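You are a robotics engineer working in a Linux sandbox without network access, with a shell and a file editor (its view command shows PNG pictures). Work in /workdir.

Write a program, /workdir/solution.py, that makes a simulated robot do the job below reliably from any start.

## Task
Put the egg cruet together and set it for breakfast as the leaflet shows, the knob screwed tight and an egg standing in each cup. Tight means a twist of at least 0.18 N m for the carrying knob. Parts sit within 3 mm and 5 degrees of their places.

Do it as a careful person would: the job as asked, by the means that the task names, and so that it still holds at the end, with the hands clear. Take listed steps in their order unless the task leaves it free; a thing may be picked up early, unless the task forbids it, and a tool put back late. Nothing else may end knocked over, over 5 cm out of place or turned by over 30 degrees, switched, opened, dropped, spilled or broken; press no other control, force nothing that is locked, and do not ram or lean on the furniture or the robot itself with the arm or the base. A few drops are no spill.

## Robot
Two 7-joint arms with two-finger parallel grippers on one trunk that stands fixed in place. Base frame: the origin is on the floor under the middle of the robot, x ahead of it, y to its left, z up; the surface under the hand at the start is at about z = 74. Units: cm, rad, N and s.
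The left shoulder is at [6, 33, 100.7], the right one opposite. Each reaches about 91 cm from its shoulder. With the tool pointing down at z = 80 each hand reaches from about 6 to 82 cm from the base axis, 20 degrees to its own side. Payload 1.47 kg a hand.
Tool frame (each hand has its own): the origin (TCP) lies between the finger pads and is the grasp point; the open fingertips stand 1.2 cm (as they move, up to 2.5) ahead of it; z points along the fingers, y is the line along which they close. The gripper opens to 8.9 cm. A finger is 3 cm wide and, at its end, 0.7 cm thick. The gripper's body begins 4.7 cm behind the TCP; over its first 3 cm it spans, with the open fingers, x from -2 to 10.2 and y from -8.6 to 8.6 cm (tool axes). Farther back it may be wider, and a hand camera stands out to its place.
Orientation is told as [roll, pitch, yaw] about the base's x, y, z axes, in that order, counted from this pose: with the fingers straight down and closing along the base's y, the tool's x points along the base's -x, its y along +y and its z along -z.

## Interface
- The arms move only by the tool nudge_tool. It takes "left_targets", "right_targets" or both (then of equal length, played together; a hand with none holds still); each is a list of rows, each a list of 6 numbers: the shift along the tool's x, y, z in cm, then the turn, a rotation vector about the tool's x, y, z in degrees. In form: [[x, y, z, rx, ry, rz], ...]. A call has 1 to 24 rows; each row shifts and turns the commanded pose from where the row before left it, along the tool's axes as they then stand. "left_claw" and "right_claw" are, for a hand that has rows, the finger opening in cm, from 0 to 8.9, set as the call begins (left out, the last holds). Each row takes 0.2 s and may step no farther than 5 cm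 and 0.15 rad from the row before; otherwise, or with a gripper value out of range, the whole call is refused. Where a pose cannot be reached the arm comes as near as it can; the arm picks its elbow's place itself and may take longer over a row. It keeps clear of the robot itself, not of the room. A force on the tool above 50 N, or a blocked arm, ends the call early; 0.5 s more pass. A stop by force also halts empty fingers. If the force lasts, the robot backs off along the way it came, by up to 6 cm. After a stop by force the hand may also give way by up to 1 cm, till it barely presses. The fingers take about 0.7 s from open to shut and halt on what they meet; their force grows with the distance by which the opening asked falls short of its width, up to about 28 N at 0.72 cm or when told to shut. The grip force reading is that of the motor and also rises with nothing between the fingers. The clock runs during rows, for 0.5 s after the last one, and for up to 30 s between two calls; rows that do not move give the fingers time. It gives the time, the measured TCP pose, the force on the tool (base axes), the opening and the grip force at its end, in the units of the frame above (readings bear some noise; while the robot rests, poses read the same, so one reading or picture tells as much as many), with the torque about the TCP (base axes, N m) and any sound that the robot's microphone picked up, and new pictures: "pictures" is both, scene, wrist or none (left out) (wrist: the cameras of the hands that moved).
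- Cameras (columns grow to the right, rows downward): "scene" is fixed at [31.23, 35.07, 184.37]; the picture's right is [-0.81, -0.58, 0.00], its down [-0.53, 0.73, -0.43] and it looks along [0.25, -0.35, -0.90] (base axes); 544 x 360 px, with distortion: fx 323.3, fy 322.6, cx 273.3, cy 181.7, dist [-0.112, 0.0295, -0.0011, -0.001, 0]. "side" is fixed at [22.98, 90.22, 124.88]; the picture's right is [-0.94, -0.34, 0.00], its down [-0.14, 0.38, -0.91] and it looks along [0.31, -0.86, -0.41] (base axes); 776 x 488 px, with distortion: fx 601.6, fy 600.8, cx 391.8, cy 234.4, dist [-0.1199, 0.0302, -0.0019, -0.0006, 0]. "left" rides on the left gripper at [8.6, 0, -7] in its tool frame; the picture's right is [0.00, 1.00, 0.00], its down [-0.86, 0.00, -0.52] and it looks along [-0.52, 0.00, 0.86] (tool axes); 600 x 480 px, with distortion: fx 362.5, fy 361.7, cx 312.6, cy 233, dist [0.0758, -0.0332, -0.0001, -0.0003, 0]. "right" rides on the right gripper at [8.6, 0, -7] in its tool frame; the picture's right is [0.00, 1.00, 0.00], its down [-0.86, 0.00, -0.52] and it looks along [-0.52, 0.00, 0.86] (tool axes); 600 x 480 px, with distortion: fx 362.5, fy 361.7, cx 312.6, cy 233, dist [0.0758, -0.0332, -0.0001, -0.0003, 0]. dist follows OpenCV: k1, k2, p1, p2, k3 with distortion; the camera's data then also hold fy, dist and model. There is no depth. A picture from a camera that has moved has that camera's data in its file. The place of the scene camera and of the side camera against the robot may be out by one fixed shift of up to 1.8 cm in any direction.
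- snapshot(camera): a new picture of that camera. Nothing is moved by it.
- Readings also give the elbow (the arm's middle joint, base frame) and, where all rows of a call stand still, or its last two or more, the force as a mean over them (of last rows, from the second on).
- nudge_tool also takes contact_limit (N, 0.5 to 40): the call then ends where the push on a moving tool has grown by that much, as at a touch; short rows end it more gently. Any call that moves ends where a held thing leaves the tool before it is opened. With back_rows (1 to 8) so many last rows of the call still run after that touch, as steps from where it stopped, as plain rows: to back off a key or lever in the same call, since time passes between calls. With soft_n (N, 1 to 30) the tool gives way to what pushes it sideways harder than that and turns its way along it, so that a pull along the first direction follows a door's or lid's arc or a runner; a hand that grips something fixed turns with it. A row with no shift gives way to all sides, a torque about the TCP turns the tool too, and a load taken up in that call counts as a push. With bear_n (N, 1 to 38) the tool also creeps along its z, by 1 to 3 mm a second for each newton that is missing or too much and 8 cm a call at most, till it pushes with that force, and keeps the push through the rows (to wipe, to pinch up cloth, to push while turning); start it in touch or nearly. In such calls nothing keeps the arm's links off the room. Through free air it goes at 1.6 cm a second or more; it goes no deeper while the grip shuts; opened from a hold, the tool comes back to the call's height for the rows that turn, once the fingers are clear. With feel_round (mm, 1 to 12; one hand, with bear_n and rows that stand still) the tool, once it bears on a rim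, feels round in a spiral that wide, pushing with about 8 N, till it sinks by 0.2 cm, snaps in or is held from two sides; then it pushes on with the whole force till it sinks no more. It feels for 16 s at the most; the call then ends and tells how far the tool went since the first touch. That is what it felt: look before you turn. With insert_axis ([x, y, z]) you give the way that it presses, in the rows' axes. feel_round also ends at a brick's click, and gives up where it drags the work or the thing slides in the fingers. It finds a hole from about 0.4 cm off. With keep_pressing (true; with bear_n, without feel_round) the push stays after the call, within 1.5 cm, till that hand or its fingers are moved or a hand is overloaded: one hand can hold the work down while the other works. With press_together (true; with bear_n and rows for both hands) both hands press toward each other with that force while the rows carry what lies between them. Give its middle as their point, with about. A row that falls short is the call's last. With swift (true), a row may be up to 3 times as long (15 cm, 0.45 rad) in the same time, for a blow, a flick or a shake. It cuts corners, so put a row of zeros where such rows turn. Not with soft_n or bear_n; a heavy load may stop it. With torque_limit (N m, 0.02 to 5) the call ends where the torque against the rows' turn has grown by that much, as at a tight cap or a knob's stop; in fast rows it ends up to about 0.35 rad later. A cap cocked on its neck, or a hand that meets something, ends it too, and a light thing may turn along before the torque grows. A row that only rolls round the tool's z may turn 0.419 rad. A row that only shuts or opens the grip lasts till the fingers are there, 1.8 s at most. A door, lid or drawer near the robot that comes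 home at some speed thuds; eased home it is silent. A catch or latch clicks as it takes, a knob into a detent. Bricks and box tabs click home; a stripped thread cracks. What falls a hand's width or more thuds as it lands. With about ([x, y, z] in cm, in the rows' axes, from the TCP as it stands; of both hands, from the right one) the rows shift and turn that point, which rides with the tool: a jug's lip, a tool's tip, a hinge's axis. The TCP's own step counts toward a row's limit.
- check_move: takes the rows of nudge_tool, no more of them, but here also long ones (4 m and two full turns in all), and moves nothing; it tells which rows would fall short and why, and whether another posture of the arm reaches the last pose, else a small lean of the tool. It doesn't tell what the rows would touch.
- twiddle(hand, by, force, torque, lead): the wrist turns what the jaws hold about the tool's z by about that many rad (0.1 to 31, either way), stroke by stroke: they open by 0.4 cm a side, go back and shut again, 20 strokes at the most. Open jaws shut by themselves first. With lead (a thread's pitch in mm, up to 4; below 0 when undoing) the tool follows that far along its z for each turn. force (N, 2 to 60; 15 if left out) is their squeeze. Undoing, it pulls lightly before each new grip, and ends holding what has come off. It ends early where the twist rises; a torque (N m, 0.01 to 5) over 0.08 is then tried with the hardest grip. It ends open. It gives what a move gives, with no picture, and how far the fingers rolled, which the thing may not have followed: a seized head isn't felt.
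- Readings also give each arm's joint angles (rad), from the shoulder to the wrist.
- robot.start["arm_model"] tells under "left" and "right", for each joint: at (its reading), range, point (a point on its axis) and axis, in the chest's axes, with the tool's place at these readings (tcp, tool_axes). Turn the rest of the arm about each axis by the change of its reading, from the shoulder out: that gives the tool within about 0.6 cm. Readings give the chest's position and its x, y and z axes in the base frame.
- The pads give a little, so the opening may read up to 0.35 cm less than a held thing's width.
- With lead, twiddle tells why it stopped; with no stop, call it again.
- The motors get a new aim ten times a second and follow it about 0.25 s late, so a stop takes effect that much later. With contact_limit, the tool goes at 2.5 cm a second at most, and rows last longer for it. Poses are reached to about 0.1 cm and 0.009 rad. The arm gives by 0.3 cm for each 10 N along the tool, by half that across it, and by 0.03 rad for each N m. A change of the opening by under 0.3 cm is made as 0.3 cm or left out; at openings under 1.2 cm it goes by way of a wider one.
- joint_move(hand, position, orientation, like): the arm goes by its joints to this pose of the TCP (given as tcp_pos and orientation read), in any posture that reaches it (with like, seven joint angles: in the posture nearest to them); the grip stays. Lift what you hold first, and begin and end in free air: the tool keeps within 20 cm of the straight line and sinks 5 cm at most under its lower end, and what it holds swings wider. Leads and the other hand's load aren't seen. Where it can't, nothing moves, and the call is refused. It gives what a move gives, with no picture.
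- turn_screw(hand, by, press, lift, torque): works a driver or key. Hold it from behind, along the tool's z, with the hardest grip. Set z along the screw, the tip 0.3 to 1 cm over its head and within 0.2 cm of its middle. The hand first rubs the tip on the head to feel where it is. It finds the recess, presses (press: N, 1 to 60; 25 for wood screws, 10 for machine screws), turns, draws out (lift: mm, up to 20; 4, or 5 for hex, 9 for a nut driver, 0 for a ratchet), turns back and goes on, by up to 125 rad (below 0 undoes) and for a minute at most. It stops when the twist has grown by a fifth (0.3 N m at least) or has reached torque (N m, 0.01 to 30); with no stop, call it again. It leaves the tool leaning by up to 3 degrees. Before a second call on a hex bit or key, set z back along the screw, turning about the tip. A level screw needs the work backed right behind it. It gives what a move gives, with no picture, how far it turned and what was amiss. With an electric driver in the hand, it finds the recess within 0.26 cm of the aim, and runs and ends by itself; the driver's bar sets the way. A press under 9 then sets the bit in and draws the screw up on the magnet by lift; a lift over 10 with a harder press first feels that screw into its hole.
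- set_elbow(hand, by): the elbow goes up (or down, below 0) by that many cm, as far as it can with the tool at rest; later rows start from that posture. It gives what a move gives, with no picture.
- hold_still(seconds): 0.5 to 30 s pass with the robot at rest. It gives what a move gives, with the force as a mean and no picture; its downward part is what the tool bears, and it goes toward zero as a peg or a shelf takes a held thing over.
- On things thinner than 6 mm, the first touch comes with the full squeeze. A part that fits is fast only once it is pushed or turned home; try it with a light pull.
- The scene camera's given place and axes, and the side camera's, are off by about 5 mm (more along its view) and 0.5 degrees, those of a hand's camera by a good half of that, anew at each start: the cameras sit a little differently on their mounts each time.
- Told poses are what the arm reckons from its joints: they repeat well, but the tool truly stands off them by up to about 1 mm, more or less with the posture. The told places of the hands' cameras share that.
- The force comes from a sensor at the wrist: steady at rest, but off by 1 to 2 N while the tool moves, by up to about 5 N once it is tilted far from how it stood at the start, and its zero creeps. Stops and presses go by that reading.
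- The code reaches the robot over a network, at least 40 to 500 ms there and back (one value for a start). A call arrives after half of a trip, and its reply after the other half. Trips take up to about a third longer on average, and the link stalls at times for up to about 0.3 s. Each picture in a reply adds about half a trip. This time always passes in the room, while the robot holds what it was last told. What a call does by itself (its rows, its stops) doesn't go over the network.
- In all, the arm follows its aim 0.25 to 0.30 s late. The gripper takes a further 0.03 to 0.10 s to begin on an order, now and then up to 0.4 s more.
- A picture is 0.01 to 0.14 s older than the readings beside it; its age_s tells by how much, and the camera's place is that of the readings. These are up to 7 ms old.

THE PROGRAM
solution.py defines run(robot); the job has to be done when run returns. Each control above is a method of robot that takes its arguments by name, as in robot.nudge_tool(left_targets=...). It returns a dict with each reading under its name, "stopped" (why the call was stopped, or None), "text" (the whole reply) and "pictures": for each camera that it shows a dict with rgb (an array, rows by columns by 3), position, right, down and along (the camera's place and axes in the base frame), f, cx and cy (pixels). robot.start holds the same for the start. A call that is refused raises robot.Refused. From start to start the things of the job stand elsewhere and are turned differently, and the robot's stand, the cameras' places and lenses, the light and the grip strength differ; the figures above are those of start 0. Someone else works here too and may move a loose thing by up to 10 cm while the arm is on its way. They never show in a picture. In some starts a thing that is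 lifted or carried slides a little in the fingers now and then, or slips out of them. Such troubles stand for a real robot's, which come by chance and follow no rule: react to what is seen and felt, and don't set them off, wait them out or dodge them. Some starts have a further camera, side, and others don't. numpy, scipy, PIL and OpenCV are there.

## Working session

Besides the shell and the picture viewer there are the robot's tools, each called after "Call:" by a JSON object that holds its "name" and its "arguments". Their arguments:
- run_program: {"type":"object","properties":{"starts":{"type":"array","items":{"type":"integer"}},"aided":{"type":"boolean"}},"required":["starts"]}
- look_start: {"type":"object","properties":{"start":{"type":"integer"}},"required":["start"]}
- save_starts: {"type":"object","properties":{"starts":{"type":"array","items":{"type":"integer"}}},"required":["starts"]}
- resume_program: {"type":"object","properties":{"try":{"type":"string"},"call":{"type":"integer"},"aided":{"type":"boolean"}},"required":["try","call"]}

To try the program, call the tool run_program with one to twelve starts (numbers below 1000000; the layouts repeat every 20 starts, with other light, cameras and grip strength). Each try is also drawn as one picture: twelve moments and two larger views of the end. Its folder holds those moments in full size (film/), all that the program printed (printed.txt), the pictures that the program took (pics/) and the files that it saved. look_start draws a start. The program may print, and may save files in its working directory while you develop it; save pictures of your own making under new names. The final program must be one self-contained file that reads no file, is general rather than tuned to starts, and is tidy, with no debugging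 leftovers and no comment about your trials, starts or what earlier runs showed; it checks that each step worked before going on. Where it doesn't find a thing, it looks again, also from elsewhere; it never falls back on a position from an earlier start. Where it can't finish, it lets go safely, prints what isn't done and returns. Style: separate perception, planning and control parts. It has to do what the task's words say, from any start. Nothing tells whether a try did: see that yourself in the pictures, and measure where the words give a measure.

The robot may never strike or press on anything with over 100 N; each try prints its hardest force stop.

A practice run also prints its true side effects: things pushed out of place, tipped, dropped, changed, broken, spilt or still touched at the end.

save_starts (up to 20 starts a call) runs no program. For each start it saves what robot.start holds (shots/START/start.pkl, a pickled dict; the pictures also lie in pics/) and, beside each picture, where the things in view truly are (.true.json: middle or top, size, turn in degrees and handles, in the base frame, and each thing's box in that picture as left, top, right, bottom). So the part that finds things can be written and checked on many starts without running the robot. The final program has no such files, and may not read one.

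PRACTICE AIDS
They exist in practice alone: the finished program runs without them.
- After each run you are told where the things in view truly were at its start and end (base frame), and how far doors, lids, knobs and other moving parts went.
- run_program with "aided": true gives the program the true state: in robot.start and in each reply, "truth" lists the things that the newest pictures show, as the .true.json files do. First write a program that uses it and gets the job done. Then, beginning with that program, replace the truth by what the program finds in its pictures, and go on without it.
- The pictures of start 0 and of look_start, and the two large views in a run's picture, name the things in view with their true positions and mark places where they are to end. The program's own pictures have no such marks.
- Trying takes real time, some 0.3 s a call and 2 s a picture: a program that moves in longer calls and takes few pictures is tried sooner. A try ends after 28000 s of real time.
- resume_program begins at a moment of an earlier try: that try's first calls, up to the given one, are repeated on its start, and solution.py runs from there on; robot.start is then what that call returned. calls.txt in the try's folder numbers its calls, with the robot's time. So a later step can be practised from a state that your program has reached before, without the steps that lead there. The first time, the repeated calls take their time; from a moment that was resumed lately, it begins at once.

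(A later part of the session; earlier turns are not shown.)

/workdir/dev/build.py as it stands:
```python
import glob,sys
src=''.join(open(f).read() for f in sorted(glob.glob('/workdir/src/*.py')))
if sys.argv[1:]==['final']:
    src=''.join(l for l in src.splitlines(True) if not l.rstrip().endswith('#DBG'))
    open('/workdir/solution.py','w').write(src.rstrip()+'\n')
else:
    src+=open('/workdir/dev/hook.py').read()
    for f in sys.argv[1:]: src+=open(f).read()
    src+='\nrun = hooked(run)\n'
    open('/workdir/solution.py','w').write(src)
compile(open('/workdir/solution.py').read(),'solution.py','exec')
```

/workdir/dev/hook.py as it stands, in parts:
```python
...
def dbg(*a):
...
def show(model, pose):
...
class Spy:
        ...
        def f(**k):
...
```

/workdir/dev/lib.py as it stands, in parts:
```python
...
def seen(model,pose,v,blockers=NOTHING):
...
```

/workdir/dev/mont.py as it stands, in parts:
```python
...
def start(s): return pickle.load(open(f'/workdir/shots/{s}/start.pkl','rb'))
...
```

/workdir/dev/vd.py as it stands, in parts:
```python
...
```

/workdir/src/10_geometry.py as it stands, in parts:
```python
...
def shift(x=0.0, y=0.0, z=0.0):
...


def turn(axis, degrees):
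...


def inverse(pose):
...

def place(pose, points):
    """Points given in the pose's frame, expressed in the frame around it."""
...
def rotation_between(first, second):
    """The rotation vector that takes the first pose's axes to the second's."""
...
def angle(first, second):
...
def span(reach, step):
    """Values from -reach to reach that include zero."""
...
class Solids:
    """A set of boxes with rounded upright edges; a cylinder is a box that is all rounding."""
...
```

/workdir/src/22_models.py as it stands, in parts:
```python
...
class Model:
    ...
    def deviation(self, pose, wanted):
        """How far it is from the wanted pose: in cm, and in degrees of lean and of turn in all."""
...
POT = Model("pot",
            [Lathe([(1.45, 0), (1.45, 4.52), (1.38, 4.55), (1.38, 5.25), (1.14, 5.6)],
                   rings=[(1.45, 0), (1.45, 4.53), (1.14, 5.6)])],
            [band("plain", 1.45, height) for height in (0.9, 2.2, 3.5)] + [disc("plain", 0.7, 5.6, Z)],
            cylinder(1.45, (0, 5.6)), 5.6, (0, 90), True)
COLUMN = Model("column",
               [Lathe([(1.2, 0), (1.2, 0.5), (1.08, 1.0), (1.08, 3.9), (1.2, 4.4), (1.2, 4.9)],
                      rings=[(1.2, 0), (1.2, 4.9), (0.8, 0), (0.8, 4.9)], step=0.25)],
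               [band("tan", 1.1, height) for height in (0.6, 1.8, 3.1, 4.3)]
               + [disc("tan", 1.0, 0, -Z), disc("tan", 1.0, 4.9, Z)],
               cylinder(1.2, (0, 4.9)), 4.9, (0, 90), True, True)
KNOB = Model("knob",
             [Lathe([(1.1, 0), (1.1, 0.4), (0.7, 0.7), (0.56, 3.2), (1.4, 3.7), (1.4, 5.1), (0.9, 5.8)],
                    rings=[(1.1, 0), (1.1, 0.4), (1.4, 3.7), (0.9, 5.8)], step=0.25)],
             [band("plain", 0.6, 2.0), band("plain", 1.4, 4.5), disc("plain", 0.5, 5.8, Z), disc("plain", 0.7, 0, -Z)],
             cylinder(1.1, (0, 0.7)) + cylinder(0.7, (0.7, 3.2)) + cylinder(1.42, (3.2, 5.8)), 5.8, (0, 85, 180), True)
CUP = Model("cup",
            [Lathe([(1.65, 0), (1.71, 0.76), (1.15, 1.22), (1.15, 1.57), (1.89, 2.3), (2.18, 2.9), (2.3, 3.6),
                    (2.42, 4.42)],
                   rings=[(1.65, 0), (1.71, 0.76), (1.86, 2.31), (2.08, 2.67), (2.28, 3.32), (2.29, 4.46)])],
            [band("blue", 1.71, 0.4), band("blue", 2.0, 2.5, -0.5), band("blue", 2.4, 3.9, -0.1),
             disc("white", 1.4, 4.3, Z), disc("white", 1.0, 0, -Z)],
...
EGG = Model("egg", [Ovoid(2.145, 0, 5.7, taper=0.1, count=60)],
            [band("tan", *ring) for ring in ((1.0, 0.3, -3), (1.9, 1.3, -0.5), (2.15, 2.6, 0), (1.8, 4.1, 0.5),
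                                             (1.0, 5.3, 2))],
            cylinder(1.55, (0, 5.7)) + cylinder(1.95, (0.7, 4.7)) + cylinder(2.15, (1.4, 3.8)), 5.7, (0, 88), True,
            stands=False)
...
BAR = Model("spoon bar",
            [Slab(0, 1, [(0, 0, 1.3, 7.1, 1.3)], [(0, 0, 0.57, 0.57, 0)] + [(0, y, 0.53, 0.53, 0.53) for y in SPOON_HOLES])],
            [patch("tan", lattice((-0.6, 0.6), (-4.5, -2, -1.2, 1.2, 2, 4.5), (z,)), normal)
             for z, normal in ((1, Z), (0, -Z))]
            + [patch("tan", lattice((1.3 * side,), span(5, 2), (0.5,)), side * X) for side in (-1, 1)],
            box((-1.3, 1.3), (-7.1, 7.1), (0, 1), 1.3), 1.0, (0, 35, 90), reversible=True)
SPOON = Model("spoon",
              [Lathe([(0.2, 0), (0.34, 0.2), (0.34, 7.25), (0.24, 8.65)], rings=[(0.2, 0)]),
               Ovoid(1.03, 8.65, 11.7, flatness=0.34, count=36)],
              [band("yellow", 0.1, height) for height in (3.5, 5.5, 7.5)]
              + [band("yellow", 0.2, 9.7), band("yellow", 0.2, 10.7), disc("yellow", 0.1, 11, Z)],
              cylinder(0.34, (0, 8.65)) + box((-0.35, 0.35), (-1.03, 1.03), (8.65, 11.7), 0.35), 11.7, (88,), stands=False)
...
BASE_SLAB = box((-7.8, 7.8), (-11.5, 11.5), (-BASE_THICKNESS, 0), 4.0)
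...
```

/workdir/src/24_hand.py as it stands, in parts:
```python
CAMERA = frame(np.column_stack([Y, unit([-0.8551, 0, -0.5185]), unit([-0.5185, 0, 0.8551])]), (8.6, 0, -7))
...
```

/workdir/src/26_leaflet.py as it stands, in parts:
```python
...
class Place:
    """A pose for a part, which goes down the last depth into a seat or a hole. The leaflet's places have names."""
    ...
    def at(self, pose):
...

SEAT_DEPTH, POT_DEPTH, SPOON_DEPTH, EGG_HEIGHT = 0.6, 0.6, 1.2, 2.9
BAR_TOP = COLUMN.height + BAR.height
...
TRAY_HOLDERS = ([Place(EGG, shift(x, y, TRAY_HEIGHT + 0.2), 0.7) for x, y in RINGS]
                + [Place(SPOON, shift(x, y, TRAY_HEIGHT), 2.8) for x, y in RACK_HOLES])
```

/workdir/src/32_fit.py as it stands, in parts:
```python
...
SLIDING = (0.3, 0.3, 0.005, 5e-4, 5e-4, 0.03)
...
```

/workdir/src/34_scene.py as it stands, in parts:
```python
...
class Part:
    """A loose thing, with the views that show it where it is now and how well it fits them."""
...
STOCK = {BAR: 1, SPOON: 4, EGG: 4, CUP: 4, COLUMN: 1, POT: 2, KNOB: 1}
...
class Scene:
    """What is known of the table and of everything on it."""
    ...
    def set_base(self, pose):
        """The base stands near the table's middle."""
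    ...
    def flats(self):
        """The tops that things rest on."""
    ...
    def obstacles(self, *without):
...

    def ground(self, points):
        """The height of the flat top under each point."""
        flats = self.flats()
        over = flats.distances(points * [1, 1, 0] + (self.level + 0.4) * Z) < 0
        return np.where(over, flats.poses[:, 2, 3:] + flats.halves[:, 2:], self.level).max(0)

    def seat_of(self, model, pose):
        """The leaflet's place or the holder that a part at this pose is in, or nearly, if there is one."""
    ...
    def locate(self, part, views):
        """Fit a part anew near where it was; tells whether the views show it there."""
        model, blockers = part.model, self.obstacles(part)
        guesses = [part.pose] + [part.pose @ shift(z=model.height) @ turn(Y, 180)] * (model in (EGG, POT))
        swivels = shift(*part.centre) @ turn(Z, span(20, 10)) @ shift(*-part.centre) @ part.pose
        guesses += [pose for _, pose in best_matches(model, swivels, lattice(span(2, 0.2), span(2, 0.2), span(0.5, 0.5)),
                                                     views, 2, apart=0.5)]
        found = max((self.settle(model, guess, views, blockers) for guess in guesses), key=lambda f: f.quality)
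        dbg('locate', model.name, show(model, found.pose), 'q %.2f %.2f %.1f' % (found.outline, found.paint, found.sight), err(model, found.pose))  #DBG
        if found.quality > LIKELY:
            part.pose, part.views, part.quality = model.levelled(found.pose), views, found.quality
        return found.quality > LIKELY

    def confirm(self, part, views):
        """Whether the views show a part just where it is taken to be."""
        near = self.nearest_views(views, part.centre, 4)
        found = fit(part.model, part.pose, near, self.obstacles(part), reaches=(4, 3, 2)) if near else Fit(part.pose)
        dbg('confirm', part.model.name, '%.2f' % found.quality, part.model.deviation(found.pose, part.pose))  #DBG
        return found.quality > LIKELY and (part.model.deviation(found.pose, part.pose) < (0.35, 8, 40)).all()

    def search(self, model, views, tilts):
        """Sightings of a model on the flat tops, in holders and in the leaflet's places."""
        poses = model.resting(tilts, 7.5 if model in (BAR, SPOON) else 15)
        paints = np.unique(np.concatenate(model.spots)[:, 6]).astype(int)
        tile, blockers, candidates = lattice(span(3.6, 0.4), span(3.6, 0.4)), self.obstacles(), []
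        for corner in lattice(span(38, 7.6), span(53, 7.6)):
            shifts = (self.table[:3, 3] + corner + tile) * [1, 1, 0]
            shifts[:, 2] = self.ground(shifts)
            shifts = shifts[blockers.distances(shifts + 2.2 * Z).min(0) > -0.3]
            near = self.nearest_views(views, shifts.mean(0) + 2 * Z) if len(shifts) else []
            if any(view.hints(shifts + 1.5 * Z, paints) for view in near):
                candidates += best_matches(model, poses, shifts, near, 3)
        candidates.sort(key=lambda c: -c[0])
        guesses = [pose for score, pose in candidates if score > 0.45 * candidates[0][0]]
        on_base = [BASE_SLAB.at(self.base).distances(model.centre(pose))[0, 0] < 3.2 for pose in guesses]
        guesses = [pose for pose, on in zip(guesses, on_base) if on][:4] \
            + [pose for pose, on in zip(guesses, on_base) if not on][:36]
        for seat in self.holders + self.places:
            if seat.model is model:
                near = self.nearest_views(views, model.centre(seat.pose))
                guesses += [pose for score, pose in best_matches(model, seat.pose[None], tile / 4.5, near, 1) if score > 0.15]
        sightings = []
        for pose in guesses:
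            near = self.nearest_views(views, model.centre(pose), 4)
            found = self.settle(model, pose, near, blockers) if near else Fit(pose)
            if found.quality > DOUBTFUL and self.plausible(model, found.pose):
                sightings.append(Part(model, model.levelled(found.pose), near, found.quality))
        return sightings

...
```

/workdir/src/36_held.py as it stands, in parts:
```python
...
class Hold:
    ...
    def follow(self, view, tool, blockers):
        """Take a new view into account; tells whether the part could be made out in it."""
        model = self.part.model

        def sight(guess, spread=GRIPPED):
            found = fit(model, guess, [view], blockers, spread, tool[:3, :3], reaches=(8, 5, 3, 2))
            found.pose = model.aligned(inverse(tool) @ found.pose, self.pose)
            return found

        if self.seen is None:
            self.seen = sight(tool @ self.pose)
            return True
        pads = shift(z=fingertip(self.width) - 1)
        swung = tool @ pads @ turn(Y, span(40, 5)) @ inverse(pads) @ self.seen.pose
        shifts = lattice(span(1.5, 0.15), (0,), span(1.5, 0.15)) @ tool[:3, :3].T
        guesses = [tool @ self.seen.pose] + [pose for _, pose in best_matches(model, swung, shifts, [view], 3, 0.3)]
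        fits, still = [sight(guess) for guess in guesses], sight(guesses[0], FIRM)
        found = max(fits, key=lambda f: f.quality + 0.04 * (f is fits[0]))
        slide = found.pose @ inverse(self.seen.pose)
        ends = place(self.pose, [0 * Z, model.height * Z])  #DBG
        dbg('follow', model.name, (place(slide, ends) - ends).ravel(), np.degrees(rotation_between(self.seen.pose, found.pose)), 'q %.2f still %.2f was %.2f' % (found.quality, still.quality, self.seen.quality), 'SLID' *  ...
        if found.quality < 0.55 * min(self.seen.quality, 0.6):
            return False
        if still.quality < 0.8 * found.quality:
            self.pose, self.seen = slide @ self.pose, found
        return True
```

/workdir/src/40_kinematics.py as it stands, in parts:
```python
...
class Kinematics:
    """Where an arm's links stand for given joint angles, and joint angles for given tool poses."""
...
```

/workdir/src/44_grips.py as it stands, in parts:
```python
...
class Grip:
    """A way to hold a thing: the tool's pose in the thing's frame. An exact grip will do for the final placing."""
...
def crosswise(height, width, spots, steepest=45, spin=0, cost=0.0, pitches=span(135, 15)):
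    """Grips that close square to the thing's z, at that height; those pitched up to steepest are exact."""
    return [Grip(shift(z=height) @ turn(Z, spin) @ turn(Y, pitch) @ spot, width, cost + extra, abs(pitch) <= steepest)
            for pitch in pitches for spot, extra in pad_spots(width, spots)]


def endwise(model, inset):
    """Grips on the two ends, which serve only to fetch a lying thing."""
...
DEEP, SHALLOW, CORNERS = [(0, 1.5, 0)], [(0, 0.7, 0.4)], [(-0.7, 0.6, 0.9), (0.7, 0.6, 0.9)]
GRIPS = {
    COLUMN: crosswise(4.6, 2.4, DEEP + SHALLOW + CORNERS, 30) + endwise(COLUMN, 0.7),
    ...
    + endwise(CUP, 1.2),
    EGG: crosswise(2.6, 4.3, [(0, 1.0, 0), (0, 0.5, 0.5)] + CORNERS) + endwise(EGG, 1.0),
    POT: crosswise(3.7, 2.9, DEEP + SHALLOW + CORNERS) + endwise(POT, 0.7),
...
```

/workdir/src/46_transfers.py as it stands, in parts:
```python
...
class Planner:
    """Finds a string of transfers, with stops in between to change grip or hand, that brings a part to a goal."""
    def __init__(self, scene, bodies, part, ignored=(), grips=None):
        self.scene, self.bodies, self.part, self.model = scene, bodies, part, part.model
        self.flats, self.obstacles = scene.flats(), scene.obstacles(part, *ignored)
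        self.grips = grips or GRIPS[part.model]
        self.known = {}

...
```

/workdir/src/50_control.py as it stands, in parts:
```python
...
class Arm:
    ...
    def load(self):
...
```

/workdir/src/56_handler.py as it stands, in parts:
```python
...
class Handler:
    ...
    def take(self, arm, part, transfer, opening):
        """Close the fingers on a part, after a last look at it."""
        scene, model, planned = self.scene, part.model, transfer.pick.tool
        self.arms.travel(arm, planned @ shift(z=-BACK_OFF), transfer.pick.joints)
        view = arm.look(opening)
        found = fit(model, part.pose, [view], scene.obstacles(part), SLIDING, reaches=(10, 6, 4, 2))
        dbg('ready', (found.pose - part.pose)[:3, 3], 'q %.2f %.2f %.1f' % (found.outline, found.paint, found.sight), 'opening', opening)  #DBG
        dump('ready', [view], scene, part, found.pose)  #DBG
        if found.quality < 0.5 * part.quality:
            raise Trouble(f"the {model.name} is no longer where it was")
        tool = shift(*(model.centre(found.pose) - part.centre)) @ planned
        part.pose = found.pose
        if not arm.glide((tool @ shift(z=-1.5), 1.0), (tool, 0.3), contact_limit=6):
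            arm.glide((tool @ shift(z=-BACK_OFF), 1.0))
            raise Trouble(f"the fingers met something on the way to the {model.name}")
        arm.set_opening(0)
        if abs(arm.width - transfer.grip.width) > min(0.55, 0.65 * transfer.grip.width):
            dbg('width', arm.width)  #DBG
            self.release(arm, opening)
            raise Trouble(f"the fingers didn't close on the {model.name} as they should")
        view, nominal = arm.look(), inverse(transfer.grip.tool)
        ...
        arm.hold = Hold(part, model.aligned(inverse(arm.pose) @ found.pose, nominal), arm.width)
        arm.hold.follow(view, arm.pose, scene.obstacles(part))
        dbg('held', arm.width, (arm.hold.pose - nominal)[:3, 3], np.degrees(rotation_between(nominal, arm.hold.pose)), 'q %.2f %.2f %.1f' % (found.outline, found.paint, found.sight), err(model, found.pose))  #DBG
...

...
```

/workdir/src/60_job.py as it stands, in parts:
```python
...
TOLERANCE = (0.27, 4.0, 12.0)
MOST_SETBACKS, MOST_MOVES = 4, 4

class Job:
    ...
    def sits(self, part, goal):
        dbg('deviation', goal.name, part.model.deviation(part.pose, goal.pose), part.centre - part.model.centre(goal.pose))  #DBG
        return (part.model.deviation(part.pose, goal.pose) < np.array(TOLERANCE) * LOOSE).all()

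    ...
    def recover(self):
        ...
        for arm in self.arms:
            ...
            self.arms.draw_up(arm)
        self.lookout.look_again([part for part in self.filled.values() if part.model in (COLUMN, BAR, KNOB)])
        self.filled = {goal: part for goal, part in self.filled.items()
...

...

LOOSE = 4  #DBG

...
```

```bash
cd /workdir; W=190 dev/lg 014 | awk -F'[][ ]' '$2>=183' | grep -v "ready\|aim base\| touch" | head -110
```

```text
[184 473 29] locate knob [63.47 2.31 84.5] t0 h-14 q 0.55 0.96 2.0 
[184 473 29] deviation knob [0.04 0.06 0.06] [0.03 0.01 -0.]
[188 480 31] locate cup [56.79 19.37 77.01] t0 h-114 q 0.70 0.86 2.0 ERR [0.09 -0.13 -0.09] tt 0
[188 480 31] deviation cup 1 [23.59 0.04 0.04] [-11.35 20.68 -0.29]
[188 480 32] plan cup 1 ['R:0.9+0.8+3.1(t15>15)']
[196 497 32] held 4.88 [-0.04 -0.02 -0.01] [0.11 0.17 -0.03] q 0.68 0.78 1.0 ERR [0.06 -0.15 -0.09] tt 0
[203 512 33] follow cup [0.01 -0.01 -0. 0. 0. -0.] [0.1 0.13 -0.03] q 0.44 still 0.44 was 0.66 
[205 518 33] lowered [0. 0.03 -0.25] [0.9 -0.6 0.5] 4.88
[217 537 34] locate cup [68.08 -1.28 77.3] t0 h-97 q 0.70 0.76 2.0 ERR [0.08 -0.18 0.2] tt 0
[217 537 34] deviation cup 1 [0.06 0.03 0.03] [-0.05 0.03 -0.]
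[224 550 35] locate cup [60.56 43.52 77.01] t0 h157 q 0.70 0.92 2.0 ERR [0.06 -0.28 -0.09] tt 0
[224 550 35] deviation cup 2 [38.39 0.04 0.04] [-7.59 37.63 -0.29]
[224 550 35] plan cup 2 ['L:0.4+0.0+1.1(t0>0)']
[229 560 36] held 4.88 [-0.05 -0.01 0.06] [-0.07 -0.05 0.] q 0.62 0.54 1.0 ERR [0. -0.18 -0.09] tt 0
[233 567 36] follow cup [0.01 0.02 -0.02 0.01 -0. -0.02] [-0.22 -0.02 -0.] q 0.62 still 0.61 was 0.51 
[235 573 36] lowered [-0.06 0.05 -0.33] [0.4 0.6 -0.2] 4.88
[244 587 36] locate cup [68.26 6.01 77.3] t0 h143 q 0.67 0.81 2.0 ERR [0.06 -0.19 0.2] tt 0
[244 587 36] deviation cup 2 [0.17 0.04 0.04] [0.11 0.12 -0.]
[251 601 37] locate cup [67.57 39.05 77.01] t0 h118 q 0.67 0.96 2.0 ERR [0.17 -0.25 -0.09] tt 0
[251 601 37] deviation cup 3 [41.29 0.04 0.04] [8.84 40.33 -0.28]
[251 601 38] plan cup 3 ['L:0.0+0.1+0.2(t15>15)']
[257 613 38] held 4.88 [-0.09 0.05 -0.02] [-0.23 0.01 -0.06] q 0.40 0.42 1.0 ERR [-0.07 -0.32 -0.09] tt 0
[262 623 39] follow cup [-0. 0. -0.02 0.01 -0. -0.02] [-0.03 -0.11 -0.01] q 0.30 still 0.29 was 0.38 
[264 628 39] lowered [-0.1 -0.05 0.42] [-0.7 0. -1.] 4.88
[265 630 39] >> 2 : sank | the left : [-0.17, 0.03, -0.73]
[265 630 39] felt [-0.17 -0.02 -0.28] [0.1 -0.4 -0.1]
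[274 644 39] locate cup [58.66 -1.22 77.29] t0 h-103 q 0.61 0.62 2.0 ERR [-0.04 -0.22 0.19] tt 0
[274 644 39] deviation cup 3 [0.1 0.03 0.03] [-0.08 0.06 -0.]
[280 654 39] locate cup [66.22 29.6 77.01] t0 h-73 q 0.67 0.87 2.0 ERR [0.02 -0.2 -0.09] tt 0
[280 654 39] deviation cup 4 [24.84 0.04 0.04] [7.47 23.69 -0.29]
[280 654 40] plan cup 4 ['L:0.4+0.1+0.4(t15>15)']
[285 664 40] held 4.80 [-0.04 -0.05 -0.02] [-0.08 0.12 -0.02] q 0.53 0.90 1.0 ERR [-0.15 -0.14 -0.09] tt 0
[289 671 40] follow cup [-0.07 0.03 0.01 -0.01 0.01 0.03] [-0.33 -0.82 -0.08] q 0.29 still 0.28 was 0.55 
[289 671 40] TROUBLE the cup can't be made out in the hand
[289 671 40] way down [43.94 -6.7 76.22] t0 h0 0.16
[292 674 40] follow cup [-2.14 -0.01 -1.1 0.22 0.02 0.47] [0.25 -37.57 0.5] q 0.38 still 0.26 was 0.55 SLID
[292 674 40] way down [43.94 -6.7 76.22] t0 h0 1.34
[296 681 41] follow cup [2.39 0.03 0.99 -0.02 0.06 -0.59] [0.3 38.27 0.23] q 0.69 still 0.45 was 0.38 SLID
[296 681 41] way down [43.94 -6.7 76.22] t0 h0 0.15
[300 687 41] follow cup [0.01 -0. -0.03 0.01 0.01 -0.03] [0.15 0.01 0.04] q 0.36 still 0.35 was 0.69 
[302 692 41] lowered [0.06 -0.01 0.06] [0.1 -0.2 -1.3] 4.80
[305 699 41] LOOK AGAIN
[366 798 43] gone []
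[370 804 43] locate cup [43.99 -6.81 76.22] t0 h74 q 0.81 0.82 2.0 ERR [0.09 -0.31 0.02] tt 0
[370 804 43] deviation cup 4 [19.52 0.05 0.05] [-14.76 -12.72 -1.08]
[370 804 44] plan cup 4 ['L:0.4+0.2+0.4(t15>15)']
[377 818 44] held 4.84 [-0.03 -0.02 0.01] [0.26 -0.04 0.07] q 0.68 0.30 1.0 ERR [-0.04 -0.18 0.02] tt 0
[381 825 45] follow cup [-0.1 -0.01 -0.08 0.14 0. -0.01] [0.2 -3.18 0.04] q 0.33 still 0.37 was 0.35 
[383 831 45] lowered [-0.02 0.01 -0.19] [-0.2 -0.2 -1.7] 4.84
[393 847 45] locate cup [58.65 5.91 77.29] t0 h153 q 0.64 0.71 2.0 ERR [-0.05 -0.29 0.19] tt 0
[393 847 45] deviation cup 4 [0.1 0.04 0.04] [-0.1 -0.01 -0.]
[399 864 53] locate egg [51.4 -15.24 76.86] t0 h119 q 0.89 1.00 2.0 ERR [-0. -0.24 0.06] tt 0
[399 864 53] deviation egg 1 [22.13 0.48 0.48] [-16.73 -13.92 -3.99]
[399 864 54] plan egg 1 ['L:0.9+0.1+1.4(t15>15)']
[405 877 54] held 4.20 [-0.03 0.01 0.04] [-0.06 -0.08 -0.02] q 0.71 0.81 0.8 ERR [-0.01 -0.21 0.06] tt 0
[409 884 54] follow egg [0.04 -0.02 0.06 -0.11 0.01 0.02] [0.29 1.55 0.07] q 0.70 still 0.69 was 0.74 
[411 891 54] lowered [-0.01 0.01 -0.41] [-0.3 -0.4 -1.3] 4.20
[422 906 55] locate egg [67.86 -1.17 80.31] t19 h156 q 0.62 0.93 1.4 ERR [-0.04 -0.07 0.61] tt 9
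[422 906 55] deviation egg 1 [0.62 19.24 19.24] [-0.27 0.15 -0.54]
[422 906 55] plan egg 1 ['R:0.5+3.7+4.2(t4>15)']
[431 923 55] held 4.12 [0.15 -0.23 0.04] [-0.13 -0.33 0.04] q 0.17 0.85 0.6 ERR [0.13 0.02 0.61] tt 9
[437 933 55] follow egg [-1.31 0.02 1.48 -0.45 0.05 1.32] [0.22 -8.86 -0.03] q 0.53 still 0.12 was 0.18 SLID
[437 933 55] way down egg 1 [68.13 -1.31 80.85] t0 h-137 2.90
[439 936 56] follow egg [0.17 -0. -0.05 -0.17 0.08 -0.] [0.85 3.37 -0.09] q 0.54 still 0.47 was 0.53 
[441 942 56] lowered [-0.04 -0.02 -0.55] [0.9 0.1 -0.6] 4.12
[451 958 56] locate egg [68.16 -1.28 79.76] t0 h-28 q 0.89 0.93 1.1 ERR [0.06 -0.18 0.06] tt 2
[451 958 56] deviation egg 1 [1.09 0.4 0.4] [0.03 0.03 -1.09]
[451 958 56] plan egg 1 []
[451 958 56] TROUBLE there is no way to bring the egg to its place
[452 960 56] LOOK AGAIN
[517 1066 58] locate cup [68.18 -1.28 77.3] t0 h-81 q 0.55 0.41 1.7 ERR [0.08 -0.18 0.2] tt 0
[517 1066 58] gone [('cup', '[68.08 -1.28 77.3] t0 h-97')]
[524 1090 70] locate cup [97.22 12.88 75.23] t70 h-178 q 0.22 0.38 0.7 ERR [29.02 6.68 -1.87] tt 0
[524 1090 70] TROUBLE there is no cup to be seen
[525 1091 70] LOOK AGAIN
[586 1194 72] gone []
[593 1219 85] locate cup [97.36 12.91 75.4] t78 h-174 q 0.16 0.11 1.7 ERR [29.16 6.71 -1.7] tt 0
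[593 1219 85] TROUBLE there is no cup to be seen
[596 1224 85] end
```

```bash
cd /workdir/dev; python vd.py 014 330 285 289 292 300 377 381 405 409 422 451
```

```text
locate egg [67.86 -1.17 80.31] t19 h156 q 0.62 0.93 1.4 ERR [-0.04 -0.07  0.61] truth tilt 9
locate egg [68.16 -1.28 79.76] t0 h-28 q 0.89 0.93 1.1 ERR [ 0.06 -0.18  0.06] truth tilt 2
```

View /workdir/tmp/a.png

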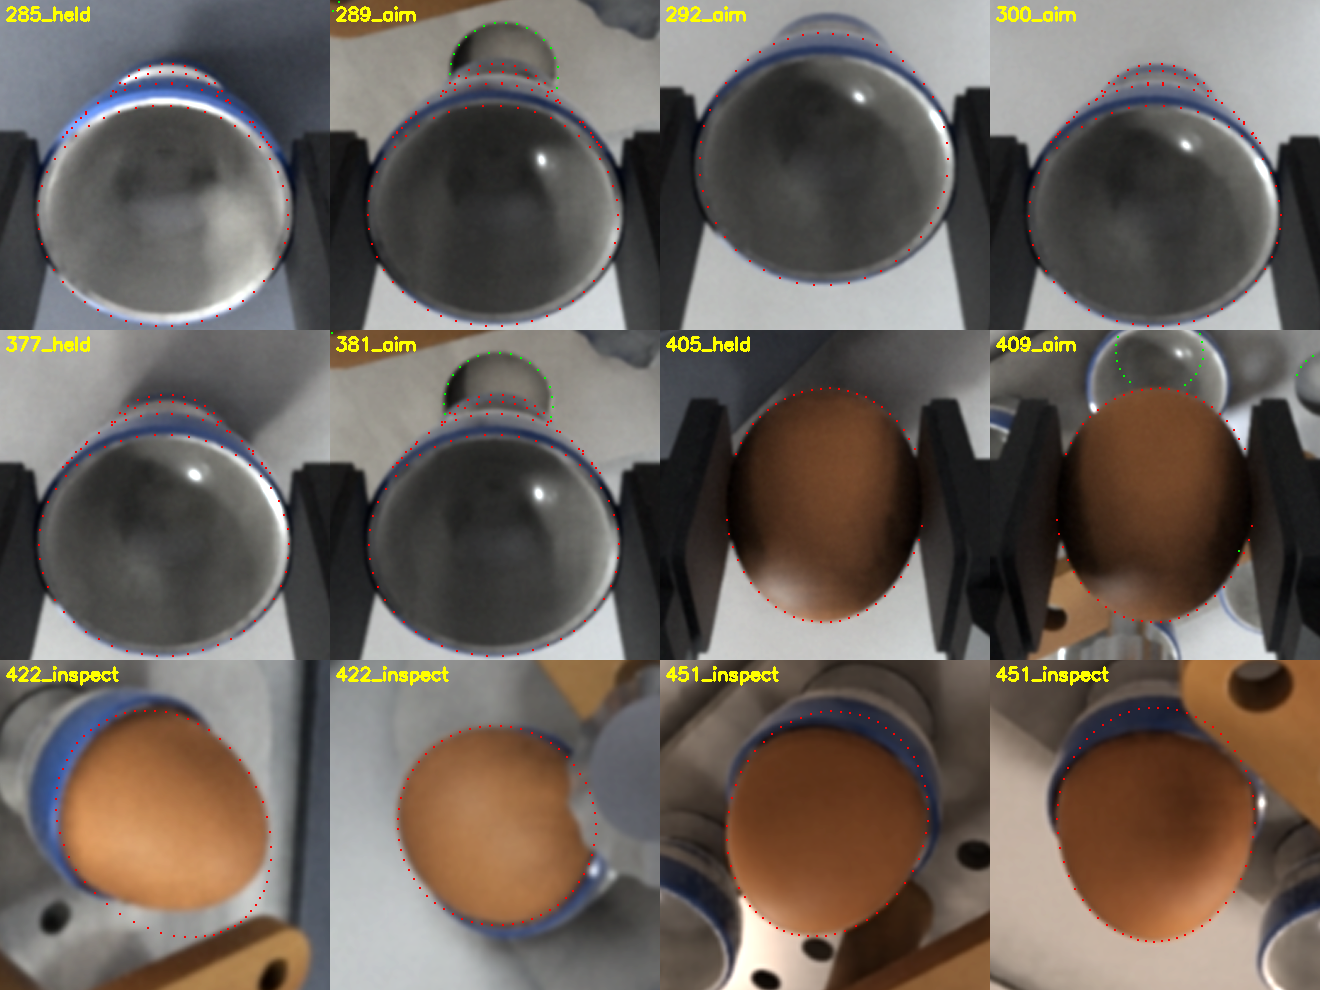

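```bash
cd /workdir; cat > dev/ed.py <<'E'
def rep(name, old, new, count=1):
    import glob
    p=glob.glob(f'/workdir/src/{name}*.py')[0]; s=open(p).read()
    assert old in s, (name, old[:60])
    open(p,'w').write(s.replace(old,new) if count==0 else s.replace(old,new,count))
def cut(name, a, b, new):
    import glob
    p=glob.glob(f'/workdir/src/{name}*.py')[0]; s=open(p).read()
    i=s.index(a); j=s.index(b,i) if b else len(s)
    open(p,'w').write(s[:i]+new+s[j:])
E
cd dev; python - <<'E'
from ed import *
rep('26','0.6, 0.6, 1.2, 2.9','0.8, 0.8, 1.2, 1.95')
rep('44','''    EGG: crosswise(2.6, 4.3, [(0, 1.0, 0), (0, 0.5, 0.5)] + CORNERS) + endwise(EGG, 1.0),''',
'''    EGG: crosswise(2.62, 4.2, TIPS) + crosswise(2.9, 4.15, TIPS, cost=1.5, pitches=span(45, 15))
    + crosswise(2.6, 4.25, [(0, 1.0, 0)] + CORNERS, -1) + endwise(EGG, 1.0),''')
rep('44','GRIPS = {','TIPS = [(0, 0, 0), (-1.35, 0.05, 0.6), (1.35, 0.05, 0.6)]\nGRIPS = {')
rep('44','''    return [Grip(shift(z=height) @ turn(Z, spin) @ turn(Y, pitch) @ spot, width, cost + extra, abs(pitch) <= steepest)''','''    return [Grip(shift(z=height) @ turn(Z, spin) @ turn(Y, pitch) @ spot, width, cost + extra + 0.5 * (0 < pitch <= 60),
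                 abs(pitch) <= steepest)''')
rep('46','''        self.flats, self.obstacles = scene.flats(), scene.obstacles(part, *ignored)
''','''        cups = [cup for cup in scene.parts if part.model is EGG and cup.model is CUP and scene.seat_of(CUP, cup.pose)]
        self.flats = sum((CUP.solids.at(cup.pose) for cup in cups), scene.flats())
        self.obstacles = scene.obstacles(part, *cups, *ignored)
''')
rep('34','''    def ground(self, points):''','''    def blockers(self, part):
        """What may hide a part; the base hides what is in its seats."""
        return self.obstacles(part) + BASE_SLAB.at(self.base)

    def ground(self, points):''')
rep('34','model, blockers = part.model, self.obstacles(part)','model, blockers = part.model, self.blockers(part)')
rep('34','near, self.obstacles(part), reaches','near, self.blockers(part), reaches')
rep('34','span(3.6, 0.4)), self.obstacles(), []','span(3.6, 0.4)), self.blockers(None), []')
rep('56','[view], scene.obstacles(part), SLIDING','[view], scene.blockers(part), SLIDING',0)
rep('56','arm.hold.follow(view, arm.pose, scene.obstacles(part))','arm.hold.follow(view, arm.pose, scene.blockers(part))')
cut('36',"        found = max(fits, key","        return True\n\n\n",'''        found = max(fits, key=lambda f: f.outline - model.deviation(f.pose, self.seen.pose) @ (0.08, 0, 0.004))
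        slide = found.pose @ inverse(self.seen.pose)
        ends = place(self.pose, [0 * Z, model.height * Z])  #DBG
        dbg('follow', model.name, (place(slide, ends) - ends).ravel(), np.degrees(rotation_between(self.seen.pose, found.pose)), 'q %.2f %.2f still %.2f was %.2f' % (found.outline, found.sight, still.outline, self.seen.outline), 'SLID' * int(still.outline < 0.75 * found.outline))  #DBG
        if found.outline < 0.5 * self.seen.outline:
            return False
        if still.outline < 0.75 * found.outline:
            self.pose, self.seen = slide @ self.pose, found
''')
rep('60','LOOSE = 4','LOOSE = 1')
rep('60','if part.model in (COLUMN, BAR, KNOB)]','if part.model in (COLUMN, BAR, KNOB, CUP)]')
rep('60','''np.array(TOLERANCE) * LOOSE''','''np.array(TOLERANCE) * (3 if part.model in (POT, SPOON) else 1)''')
rep('60','MOST_SETBACKS, MOST_MOVES = 4, 4','MOST_SETBACKS, MOST_MOVES = 5, 5')
E
python - <<'E'
exec(open('/workdir/dev/lib.py').read())
for p in (-15,15):
    g=crosswise(4.25,4.9,DEEP,pitches=(p,))[0]; e=place(g.tool,CAMERA[:3,3])-2.2*Z; print(p,angle(e,Z))
E
```

```text
-15 54.591442873060764
15 28.09979063395655
```

```bash
cd /workdir/dev; python build.py; ls ../tmp/scene*.pkl | wc -l; cat > t16.py <<'E'
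exec(open('/workdir/dev/lib.py').read())
import sys,time
VERBOSE=False
def scene_of(s):
    d=pickle.load(open(f'/workdir/tmp/scene{s}.pkl','rb')); sc=Scene.__new__(Scene); sc.set_base(d['base']); sc.trays=d['trays']; sc.furniture=Solids(*d['furn'])
    sc.holders=[h.at(sc.trays[1]) for h in TRAY_HOLDERS]; M={m.name:m for m in STOCK}; sc.parts=[Part(M[n],p) for n,p in d['parts']]; return sc
if __name__=='__main__':
  for s in map(int,sys.argv[1:]):
    sc=scene_of(s); st=start(s%20); bodies=[Kinematics(st,h) for h in ('left','right')]; placed=set(); t0=time.time(); out=[]; n=0
    for goal in sc.places:
        c=[p for p in sc.parts if p.model is goal.model and p not in placed]
        if not c: out.append(goal.name+' MISSING'); continue
        res=[]
        for p in c:
            seat=sc.seat_of(p.model,p.pose)
            plan=Planner(sc,bodies,p).plan(Place(p.model,p.pose,seat.depth if seat else 0),goal)
            if plan: res.append((sum(t.cost for t in plan),p,plan))
            if plan and res[-1][0]<8: break
        if not res: out.append(goal.name+' NOPLAN '+show(c[0].model,c[0].pose)); p=c[0]
        else:
            cost,p,plan=min(res,key=lambda r:r[0]); n+=len(plan)
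            if max(max(t.pick.cost,t.put.cost) for t in plan)>3.9 or len(plan)>2: out.append(goal.name+' '+' '.join(map(desc,plan)))
        p.pose=goal.pose; placed.add(p)
    print('==',s,sc.base[:2,3].round(0),'n',n,'%.0fs'%(time.time()-t0),' | '.join(out),flush=True)
E
(OMP_NUM_THREADS=1 python t16.py $(seq 20 39) > ../tmp/plan_a.txt 2>&1 &)
```

```text
20
```

Call:
{"name": "run_program", "arguments": {"starts": [0], "aided": true}}

```text
start 0: the program ran to its end; ended at 1537 s after 664 calls; force stops 0; side effects: cruet cup3 is still touched; picture: runs/015_start0/film.png
truly, at the start (base frame, cm): wooden column middle [42.5, 23.5, 76.4], turned 20.0 degrees; spoon bar middle [76.3, 34.1, 75.4], turned -91.0 degrees; egg cup middle [60.5, 43.8, 77.1], turned 67.0 degrees; boiled egg middle [51.4, -15.0, 76.8], turned 69.0 degrees; egg cup middle [66.2, 29.8, 77.1], turned 142.0 degrees; boiled egg middle [48.1, -34.1, 76.8], turned 81.0 degrees; egg cup middle [67.4, 39.3, 77.1], turned -91.0 degrees; boiled egg middle [65.9, -16.0, 77.9], turned -90.0 degrees; egg cup middle [56.7, 19.5, 77.1], turned 77.0 degrees; boiled egg middle [74.2, -44.5, 76.2], turned 63.0 degrees; egg spoon middle [74.4, -14.5, 80.7], turned -90.0 degrees; egg spoon middle [74.4, -19.0, 80.7], turned -90.0 degrees; egg spoon middle [74.4, -23.5, 80.7], turned -90.0 degrees; egg spoon middle [74.4, -28.0, 80.7], turned -90.0 degrees; salt pot middle [68.1, -34.3, 77.7], turned -20.0 degrees; pepper pot middle [62.3, -23.5, 77.7], turned 13.0 degrees
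truly, at the end (base frame, cm): wooden column middle [63.4, 2.6, 78.1], turned -138.0 degrees; spoon bar middle [63.4, 2.6, 81.1], turned -83.0 degrees; egg cup middle [60.5, 43.8, 77.1], turned 67.0 degrees; boiled egg middle [51.4, -15.0, 76.8], turned 69.0 degrees; egg cup middle [66.2, 29.8, 77.1], turned 142.0 degrees; boiled egg middle [48.1, -34.1, 76.8], turned 81.0 degrees; egg cup middle [67.4, 39.3, 77.1], turned -91.0 degrees; boiled egg middle [65.9, -16.0, 77.9], turned -90.0 degrees; egg cup middle [36.0, -29.3, 100.0], turned 167.0 degrees; boiled egg middle [74.2, -44.5, 76.2], turned 63.0 degrees; egg spoon middle [74.4, -14.5, 80.7], turned -90.0 degrees; egg spoon middle [74.4, -19.0, 80.7], turned -90.0 degrees; egg spoon middle [74.4, -23.5, 80.7], turned -90.0 degrees; egg spoon middle [74.4, -28.0, 80.7], turned -90.0 degrees; salt pot middle [68.1, -34.3, 77.7], turned -20.0 degrees; pepper pot middle [62.3, -23.5, 77.7], turned 13.0 degrees
CRASH    ~~~~~~~~~^^^^^^^^^
  File "solution.py", line 1537, in swing
    raise Trouble(f"the {self.hand} arm was stopped: {self.stopped}")
<run_path>.Trouble: the right arm was stopped: stopped (right hand): the arm was blocked (upper arm on something outside); the commanded pose is now the measured one
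```

```bash
cd /workdir; W=200 dev/lg 015 | awk -F'[][ ]' '$2>=100' | grep -v "ready\| touch\|twiddle \|locate" | head -90; cat tmp/plan_a.txt
```

```text
[102 187 24] deviation column [0.08 0.04 0.04] [-0.07 0.03 -0.]
[108 199 25] deviation spoon bar [34.58 0.03 1.48] [12.93 31.55 -5.79]
[108 199 25] plan spoon bar ['L:0.0+2.4+1.3(t0>0)']
[112 207 25] width 0.00
[114 210 25] TROUBLE the fingers didn't close on the spoon bar as they should
[115 214 25] LOOK AGAIN
[191 344 27] gone [('spoon bar', '[76.35 33.87 75.32] t0 h145')]
[196 357 34] deviation spoon bar [29.39 0.04 4.97] [6.85 27.99 -5.8]
[196 357 35] plan spoon bar ['L:1.0+3.4+0.3(t0>0)@t0', 'L:0.0+0.3+1.3(t0>0)']
[202 369 35] held 2.56 [-0.09 -0.03 -0.01] [0.17 0.27 0.12] q 0.71 0.98 0.6 ERR [0.02 -0.33 -0.08] tt 0
[207 377 36] follow spoon bar [-0.02 0.04 0.01 -0.02 0.03 0.01] [-0.49 -0.05 -0.33] q 0.70 0.54 still 0.67 was 0.78 
[207 377 36] aim base [0. 0. 0.] q 0.00 0.00 ERR [-0.03 -0.06 -0.06] tt 0
[209 382 36] lowered [-0.04 -0.02 -0.14] [0.5 -0.1 0.4] 2.56
[216 392 36] deviation spoon bar [22.5 0.08 45.28] [-19.48 -9.13 -6.58]
[216 392 36] plan spoon bar ['L:0.0+0.3+1.3(t0>0)']
[222 402 36] held 2.56 [0.07 -0.01 -0.02] [-0. 0.14 0.27] q 0.65 0.99 0.8 ERR [0.01 -0.23 0.03] tt 0
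[226 409 37] follow spoon bar [-0.01 0.01 0.36 0.03 0.02 0.36] [0.54 -2.13 -0.31] q 0.79 0.78 still 0.16 was 0.68 SLID
[226 409 37] aim base [0.01 -0.01 -0.] q 0.97 0.55 ERR [0. -0.28 0.04] tt 2
[226 409 37] way down spoon bar [63.44 2.3 81.11] t0 h-161 0.56
[228 411 37] follow spoon bar [0. -0. -0.01 0. 0. -0.01] [0.24 0.04 0.02] q 0.80 0.78 still 0.80 was 0.79 
[228 411 37] aim base [-0.02 -0.02 0.] q 0.97 0.53 ERR [-0. -0.29 0.12] tt 1
[230 418 37] lowered [-0.03 -0.06 0.09] [0.5 0. 0.5] 2.56
[238 429 37] deviation spoon bar [0.02 0.02 0.47] [0.02 0. -0.]
[246 443 38] deviation knob [21.63 83.37 83.37] [10.99 16.73 -8.21]
[246 443 40] plan knob ['L:0.9+1.1+0.3(t53>30)@t0', 'L:0.0+0.0+0.0(t0>0)']
[253 458 40] held 2.76 [0.04 -0.02 -0.09] [0.2 -0.06 -0.12] q 0.43 1.00 0.9 
[258 466 40] follow knob [-0.03 -0.04 0.03 -0.01 0.01 0.01] [0.4 -0.24 -0.24] q 0.65 0.86 still 0.61 was 0.52 
[258 466 40] aim base [0. 0. 0.] q 0.00 0.00 
[260 470 40] lowered [0.01 0.05 0.02] [0.8 1. 1.8] 2.76
[267 480 41] deviation knob [23.77 0.57 0.57] [-17.93 13.48 -7.84]
[267 480 42] plan knob ['L:0.0+0.0+0.0(t1>0)']
[273 492 42] held 2.81 [-0.11 -0.03 -0.05] [0.08 -0.07 -0.] q 0.54 1.00 0.9 
[276 497 42] follow knob [-0. 0. -0.01 0.01 0. -0.01] [-0.01 -0.13 -0.] q 0.64 0.86 still 0.63 was 0.57 
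[276 497 42] aim base [0.03 -0. -0.] q 0.93 0.72 
[278 502 42] lowered [-0.06 0. 0.62] [-0.1 0.3 -1.] 2.81
[279 517 42] >> 2 : sank | the left : [-0.22, -0.04, -0.02]
[279 517 42] felt [-0.28 0.04 0.31] [-0.4 0.4 -0.3]
[280 569 42] twiddled [63.27 2.19 87.62] [0.3 0.3 -0.6] [-0.07 0.03 0.] 4.12
[281 629 42] twiddled [63.27 2.2 87.47] [0.3 0.4 -0.6] [-0.08 0.04 0.01] 4.12
[282 676 42] twiddled [63.22 2.24 87.31] [0.1 0.4 -0.9] [-0.06 0. 0.01] 4.12
[290 686 42] deviation knob [0.33 0.25 0.25] [-0.21 -0.04 -0.25]
[290 686 43] plan knob ['L:0.0+0.0+0.0(t0>0)']
[295 695 43] held 2.71 [-0.05 0. 0.02] [-0.19 -0.25 0.] q 0.65 0.93 0.7 
[298 700 43] follow knob [0.04 -0. -0.03 0.03 0. -0.03] [0.06 0.1 0.] q 0.61 0.86 still 0.61 was 0.70 
[298 700 43] aim base [-0.14 0.01 0.] q 0.10 0.69 
[300 706 43] lowered [0.04 -0.05 -0.22] [1.1 -0.3 -11.8] 2.71
[301 731 43] twiddled [63.67 2.37 87.28] [0.3 0.3 -1.3] [-0.04 0.04 0.01] 4.12
[309 741 44] deviation knob [0.25 0.07 0.07] [0.24 0.07 -0.]
[313 749 46] deviation cup 1 [23.56 0.03 0.03] [-11.34 20.65 -0.09]
[313 749 47] plan cup 1 ['R:0.9+0.7+4.1(t15>15)']
[321 767 47] held 4.88 [0.02 -0.01 -0.04] [-0.03 0.22 0.01] q 0.72 0.73 1.0 ERR [0.06 -0.15 -0.08] tt 0
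[328 782 48] follow cup [0.08 -0.05 -0.05 0.08 0.02 -0.05] [0.85 0. -0.23] q 0.70 0.31 still 0.69 was 0.78 
[328 782 48] aim base [0. -0. 0.] q 0.03 0.20 ERR [0.14 -0.26 -0.06] tt 0
[330 784 48] lowered [0.14 -0.12 1.48] [3.4 0.2 -0.9] 4.88
[331 797 48] >> nudge_tool None | the right : [-0.18, 0.92, -0.19]
[331 797 48] felt [0.11 0.83 0.71] [0.2 -4.5 9.3]
[334 800 48] follow cup [0.09 -0.05 -0.07 0.05 0.02 -0.06] [0.79 0.57 -0.22] q 0.77 0.29 still 0.68 was 0.78 
[334 800 48] aim base [0. -0.02 0.] q 0.03 0.19 ERR [0.16 -0.29 -0.11] tt 1
[336 804 48] lowered [0.09 -0. 0.99] [1.7 -0.7 0.5] 4.88
[337 821 48] >> nudge_tool None | the right : [-0.09, 0.11, -0.04]
[337 821 48] felt [0.06 0.06 0.66] [1.1 -3.7 8.3]
[340 825 48] follow cup [0.06 -0.04 -0.1 0.04 0.01 -0.09] [0.69 0.3 -0.19] q 0.74 0.31 still 0.55 was 0.78 SLID
[340 825 48] aim base [-0.02 -0.04 -0.] q 0.02 0.19 ERR [0.06 -0.22 -0.06] tt 1
[342 829 48] lowered [0.05 0.06 0.8] [1.5 -0.8 0.9] 4.88
[343 846 48] >> nudge_tool None | the right : [-0.11, 0.2, -0.08]
[343 846 48] felt [-0.07 0.28 0.71] [1.9 1.5 7.4]
[344 848 48] TROUBLE the cup doesn't go into its place
[344 848 48] way down [43.94 -6.7 76.24] t0 h0 0.12
[349 857 49] follow cup [0.05 -0.05 -0.06 0.04 -0.01 -0.06] [0.52 0.2 -0.14] q 0.82 1.00 still 0.74 was 0.74 
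[349 857 49] aim base [0. 0. 0.] q 0.00 0.00 ERR [-0.08 -0.34 -0.11] tt 1
[351 861 49] lowered [0.02 0.06 -0.15] [0.6 0.1 0.1] 4.88
[354 868 49] LOOK AGAIN
[415 967 51] gone []
[419 977 53] deviation cup 1 [24.67 0.04 0.04] [-24.11 -5.14 -0.88]
[419 977 54] plan cup 1 ['R:0.0+0.0+2.4(t0>0)']
[426 993 54] held 4.84 [0.06 -0.01 0.1] [0.08 0.2 -0.] q 0.78 0.48 1.0 ERR [0.04 -0.29 0.03] tt 0
[433 1004 55] follow cup [-0. -0. 0.01 -0.01 0. 0.01] [0.09 0.05 -0.] q 0.82 0.93 still 0.81 was 0.78 
[433 1004 55] aim base [-0.13 0.07 -0.] q 0.09 0.27 ERR [0.06 -0.21 0.04] tt 0
[435 1009 55] lowered [0.02 -0.02 0.83] [0.9 -0.1 0.4] 4.84
[436 1026 55] >> nudge_tool None | the right : [0.04, 0.31, -0.2]
[436 1026 55] felt [0.09 0.34 0.64] [0. -2.5 7.2]
[439 1029 55] follow cup [0.13 -0.11 -0.19 0.06 0.01 -0.19] [1.52 0.87 -0.] q 0.81 0.92 still 0.45 was 0.78 SLID
[439 1029 55] aim base [-0.15 0.08 -0.] q 0.10 0.27 ERR [0.08 -0.22 -0.03] tt 2
[441 1034 55] lowered [0.11 -0.01 0.85] [0.9 -0.3 0.2] 4.75
[442 1051 55] >> nudge_tool None | the right : [0.32, 0.09, 0.0]
[442 1051 55] felt [0.45 0.08 0.85] [-0.9 1.7 6.7]
[445 1054 55] follow cup [0.03 -0.02 -0.01 -0. -0. -0.01] [0.17 0.46 0.01] q 0.82 0.95 still 0.78 was 0.81 
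[445 1054 55] aim base [-0.09 0.06 -0.] q 0.08 0.27 ERR [0.12 -0.25 -0.02] tt 1
[447 1059 55] lowered [0.02 0.04 0.77] [1. -0.1 0.5] 4.75
[448 1076 55] >> nudge_tool None | the right : [0.22, 0.26, -0.01]
== 20 [64.  2.] n 19 49s 
== 21 [63.  3.] n 19 24s knob L:0.9+4.5+3.0(t20>75)@t0 L:0.0+0.0+0.0(t0>0) | cup 1 L:0.9+0.0+5.0(t0>0)
== 22 [58. -2.] n 19 24s 
== 23 [63.  2.] n 18 41s spoon bar NOPLAN [78.5  43.74 74.53] t0 h87 | cup 1 L:0.9+0.0+5.6(t0>0) | pepper pot R:0.9+11.0+0.6(t0>0)
== 24 [63.  2.] n 19 20s knob L:0.5+0.2+0.5(t16>20)@t85 R:0.9+1.0+0.3(t55>30)@t0 L:0.0+0.0+0.0(t0>0) | cup 1 L:0.9+0.0+4.8(t0>0) | pepper pot NOPLAN [ 81.79 -31.25  75.23] t88 h-1
== 25 [58. -2.] n 19 15s knob L:2.5+1.2+0.3(t30>5)@t85 L:0.5+1.3+0.7(t40>45)@t0 L:0.0+0.0+0.0(t0>0)
== 26 [63.  7.] n 18 28s spoon 2 R:0.2+4.9+7.2(t16>15)
== 27 [59.  7.] n 19 36s pepper pot R:0.9+4.2+0.6(t0>0)
== 28 [58. -2.] n 19 42s 
== 29 [58. -2.] n 19 28s 
== 30 [58. 12.] n 18 17s spoon bar NOPLAN [72.36 48.48 75.08] t37 h3
== 31 [59.  7.] n 20 30s pepper pot R:0.9+5.0+0.4(t21>15)@t90 R:0.9+1.1+1.0(t45>45)
== 32 [63.  2.] n 19 24s cup 1 L:0.9+0.0+5.8(t0>0)
== 33 [59. -2.] n 20 26s knob L:0.0+0.0+0.0(t1>5)@t85 L:0.0+0.2+2.2(t10>75)@t0 R:0.0+0.0+0.0(t0>0)
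== 34 [58.  3.] n 19 43s 
== 35 [58. -3.] n 21 89s knob L:0.5+2.3+0.2(t5>20)@t85 R:0.5+1.2+0.8(t40>45)@t0 L:0.0+0.0+0.0(t0>0)
== 36 [63.  2.] n 19 28s spoon bar L:0.0+5.1+1.1(t0>0) | cup 1 L:0.9+0.0+5.5(t0>0) | pepper pot NOPLAN [ 81.1  -29.17  75.32] t89 h-2
== 37 [63.  7.] n 18 18s salt pot R:0.4+5.8+0.0(t23>0)@t90 L:0.9+1.1+0.9(t45>45) | pepper pot NOPLAN [ 81.92 -18.51  76.01] t61 h2 | spoon 2 R:0.2+1.4+7.0(t16>15)
== 38 [58. -2.] n 18 12s 
== 39 [63.  2.] n 19 27s cup 1 L:0.9+0.0+5.4(t0>0)
```

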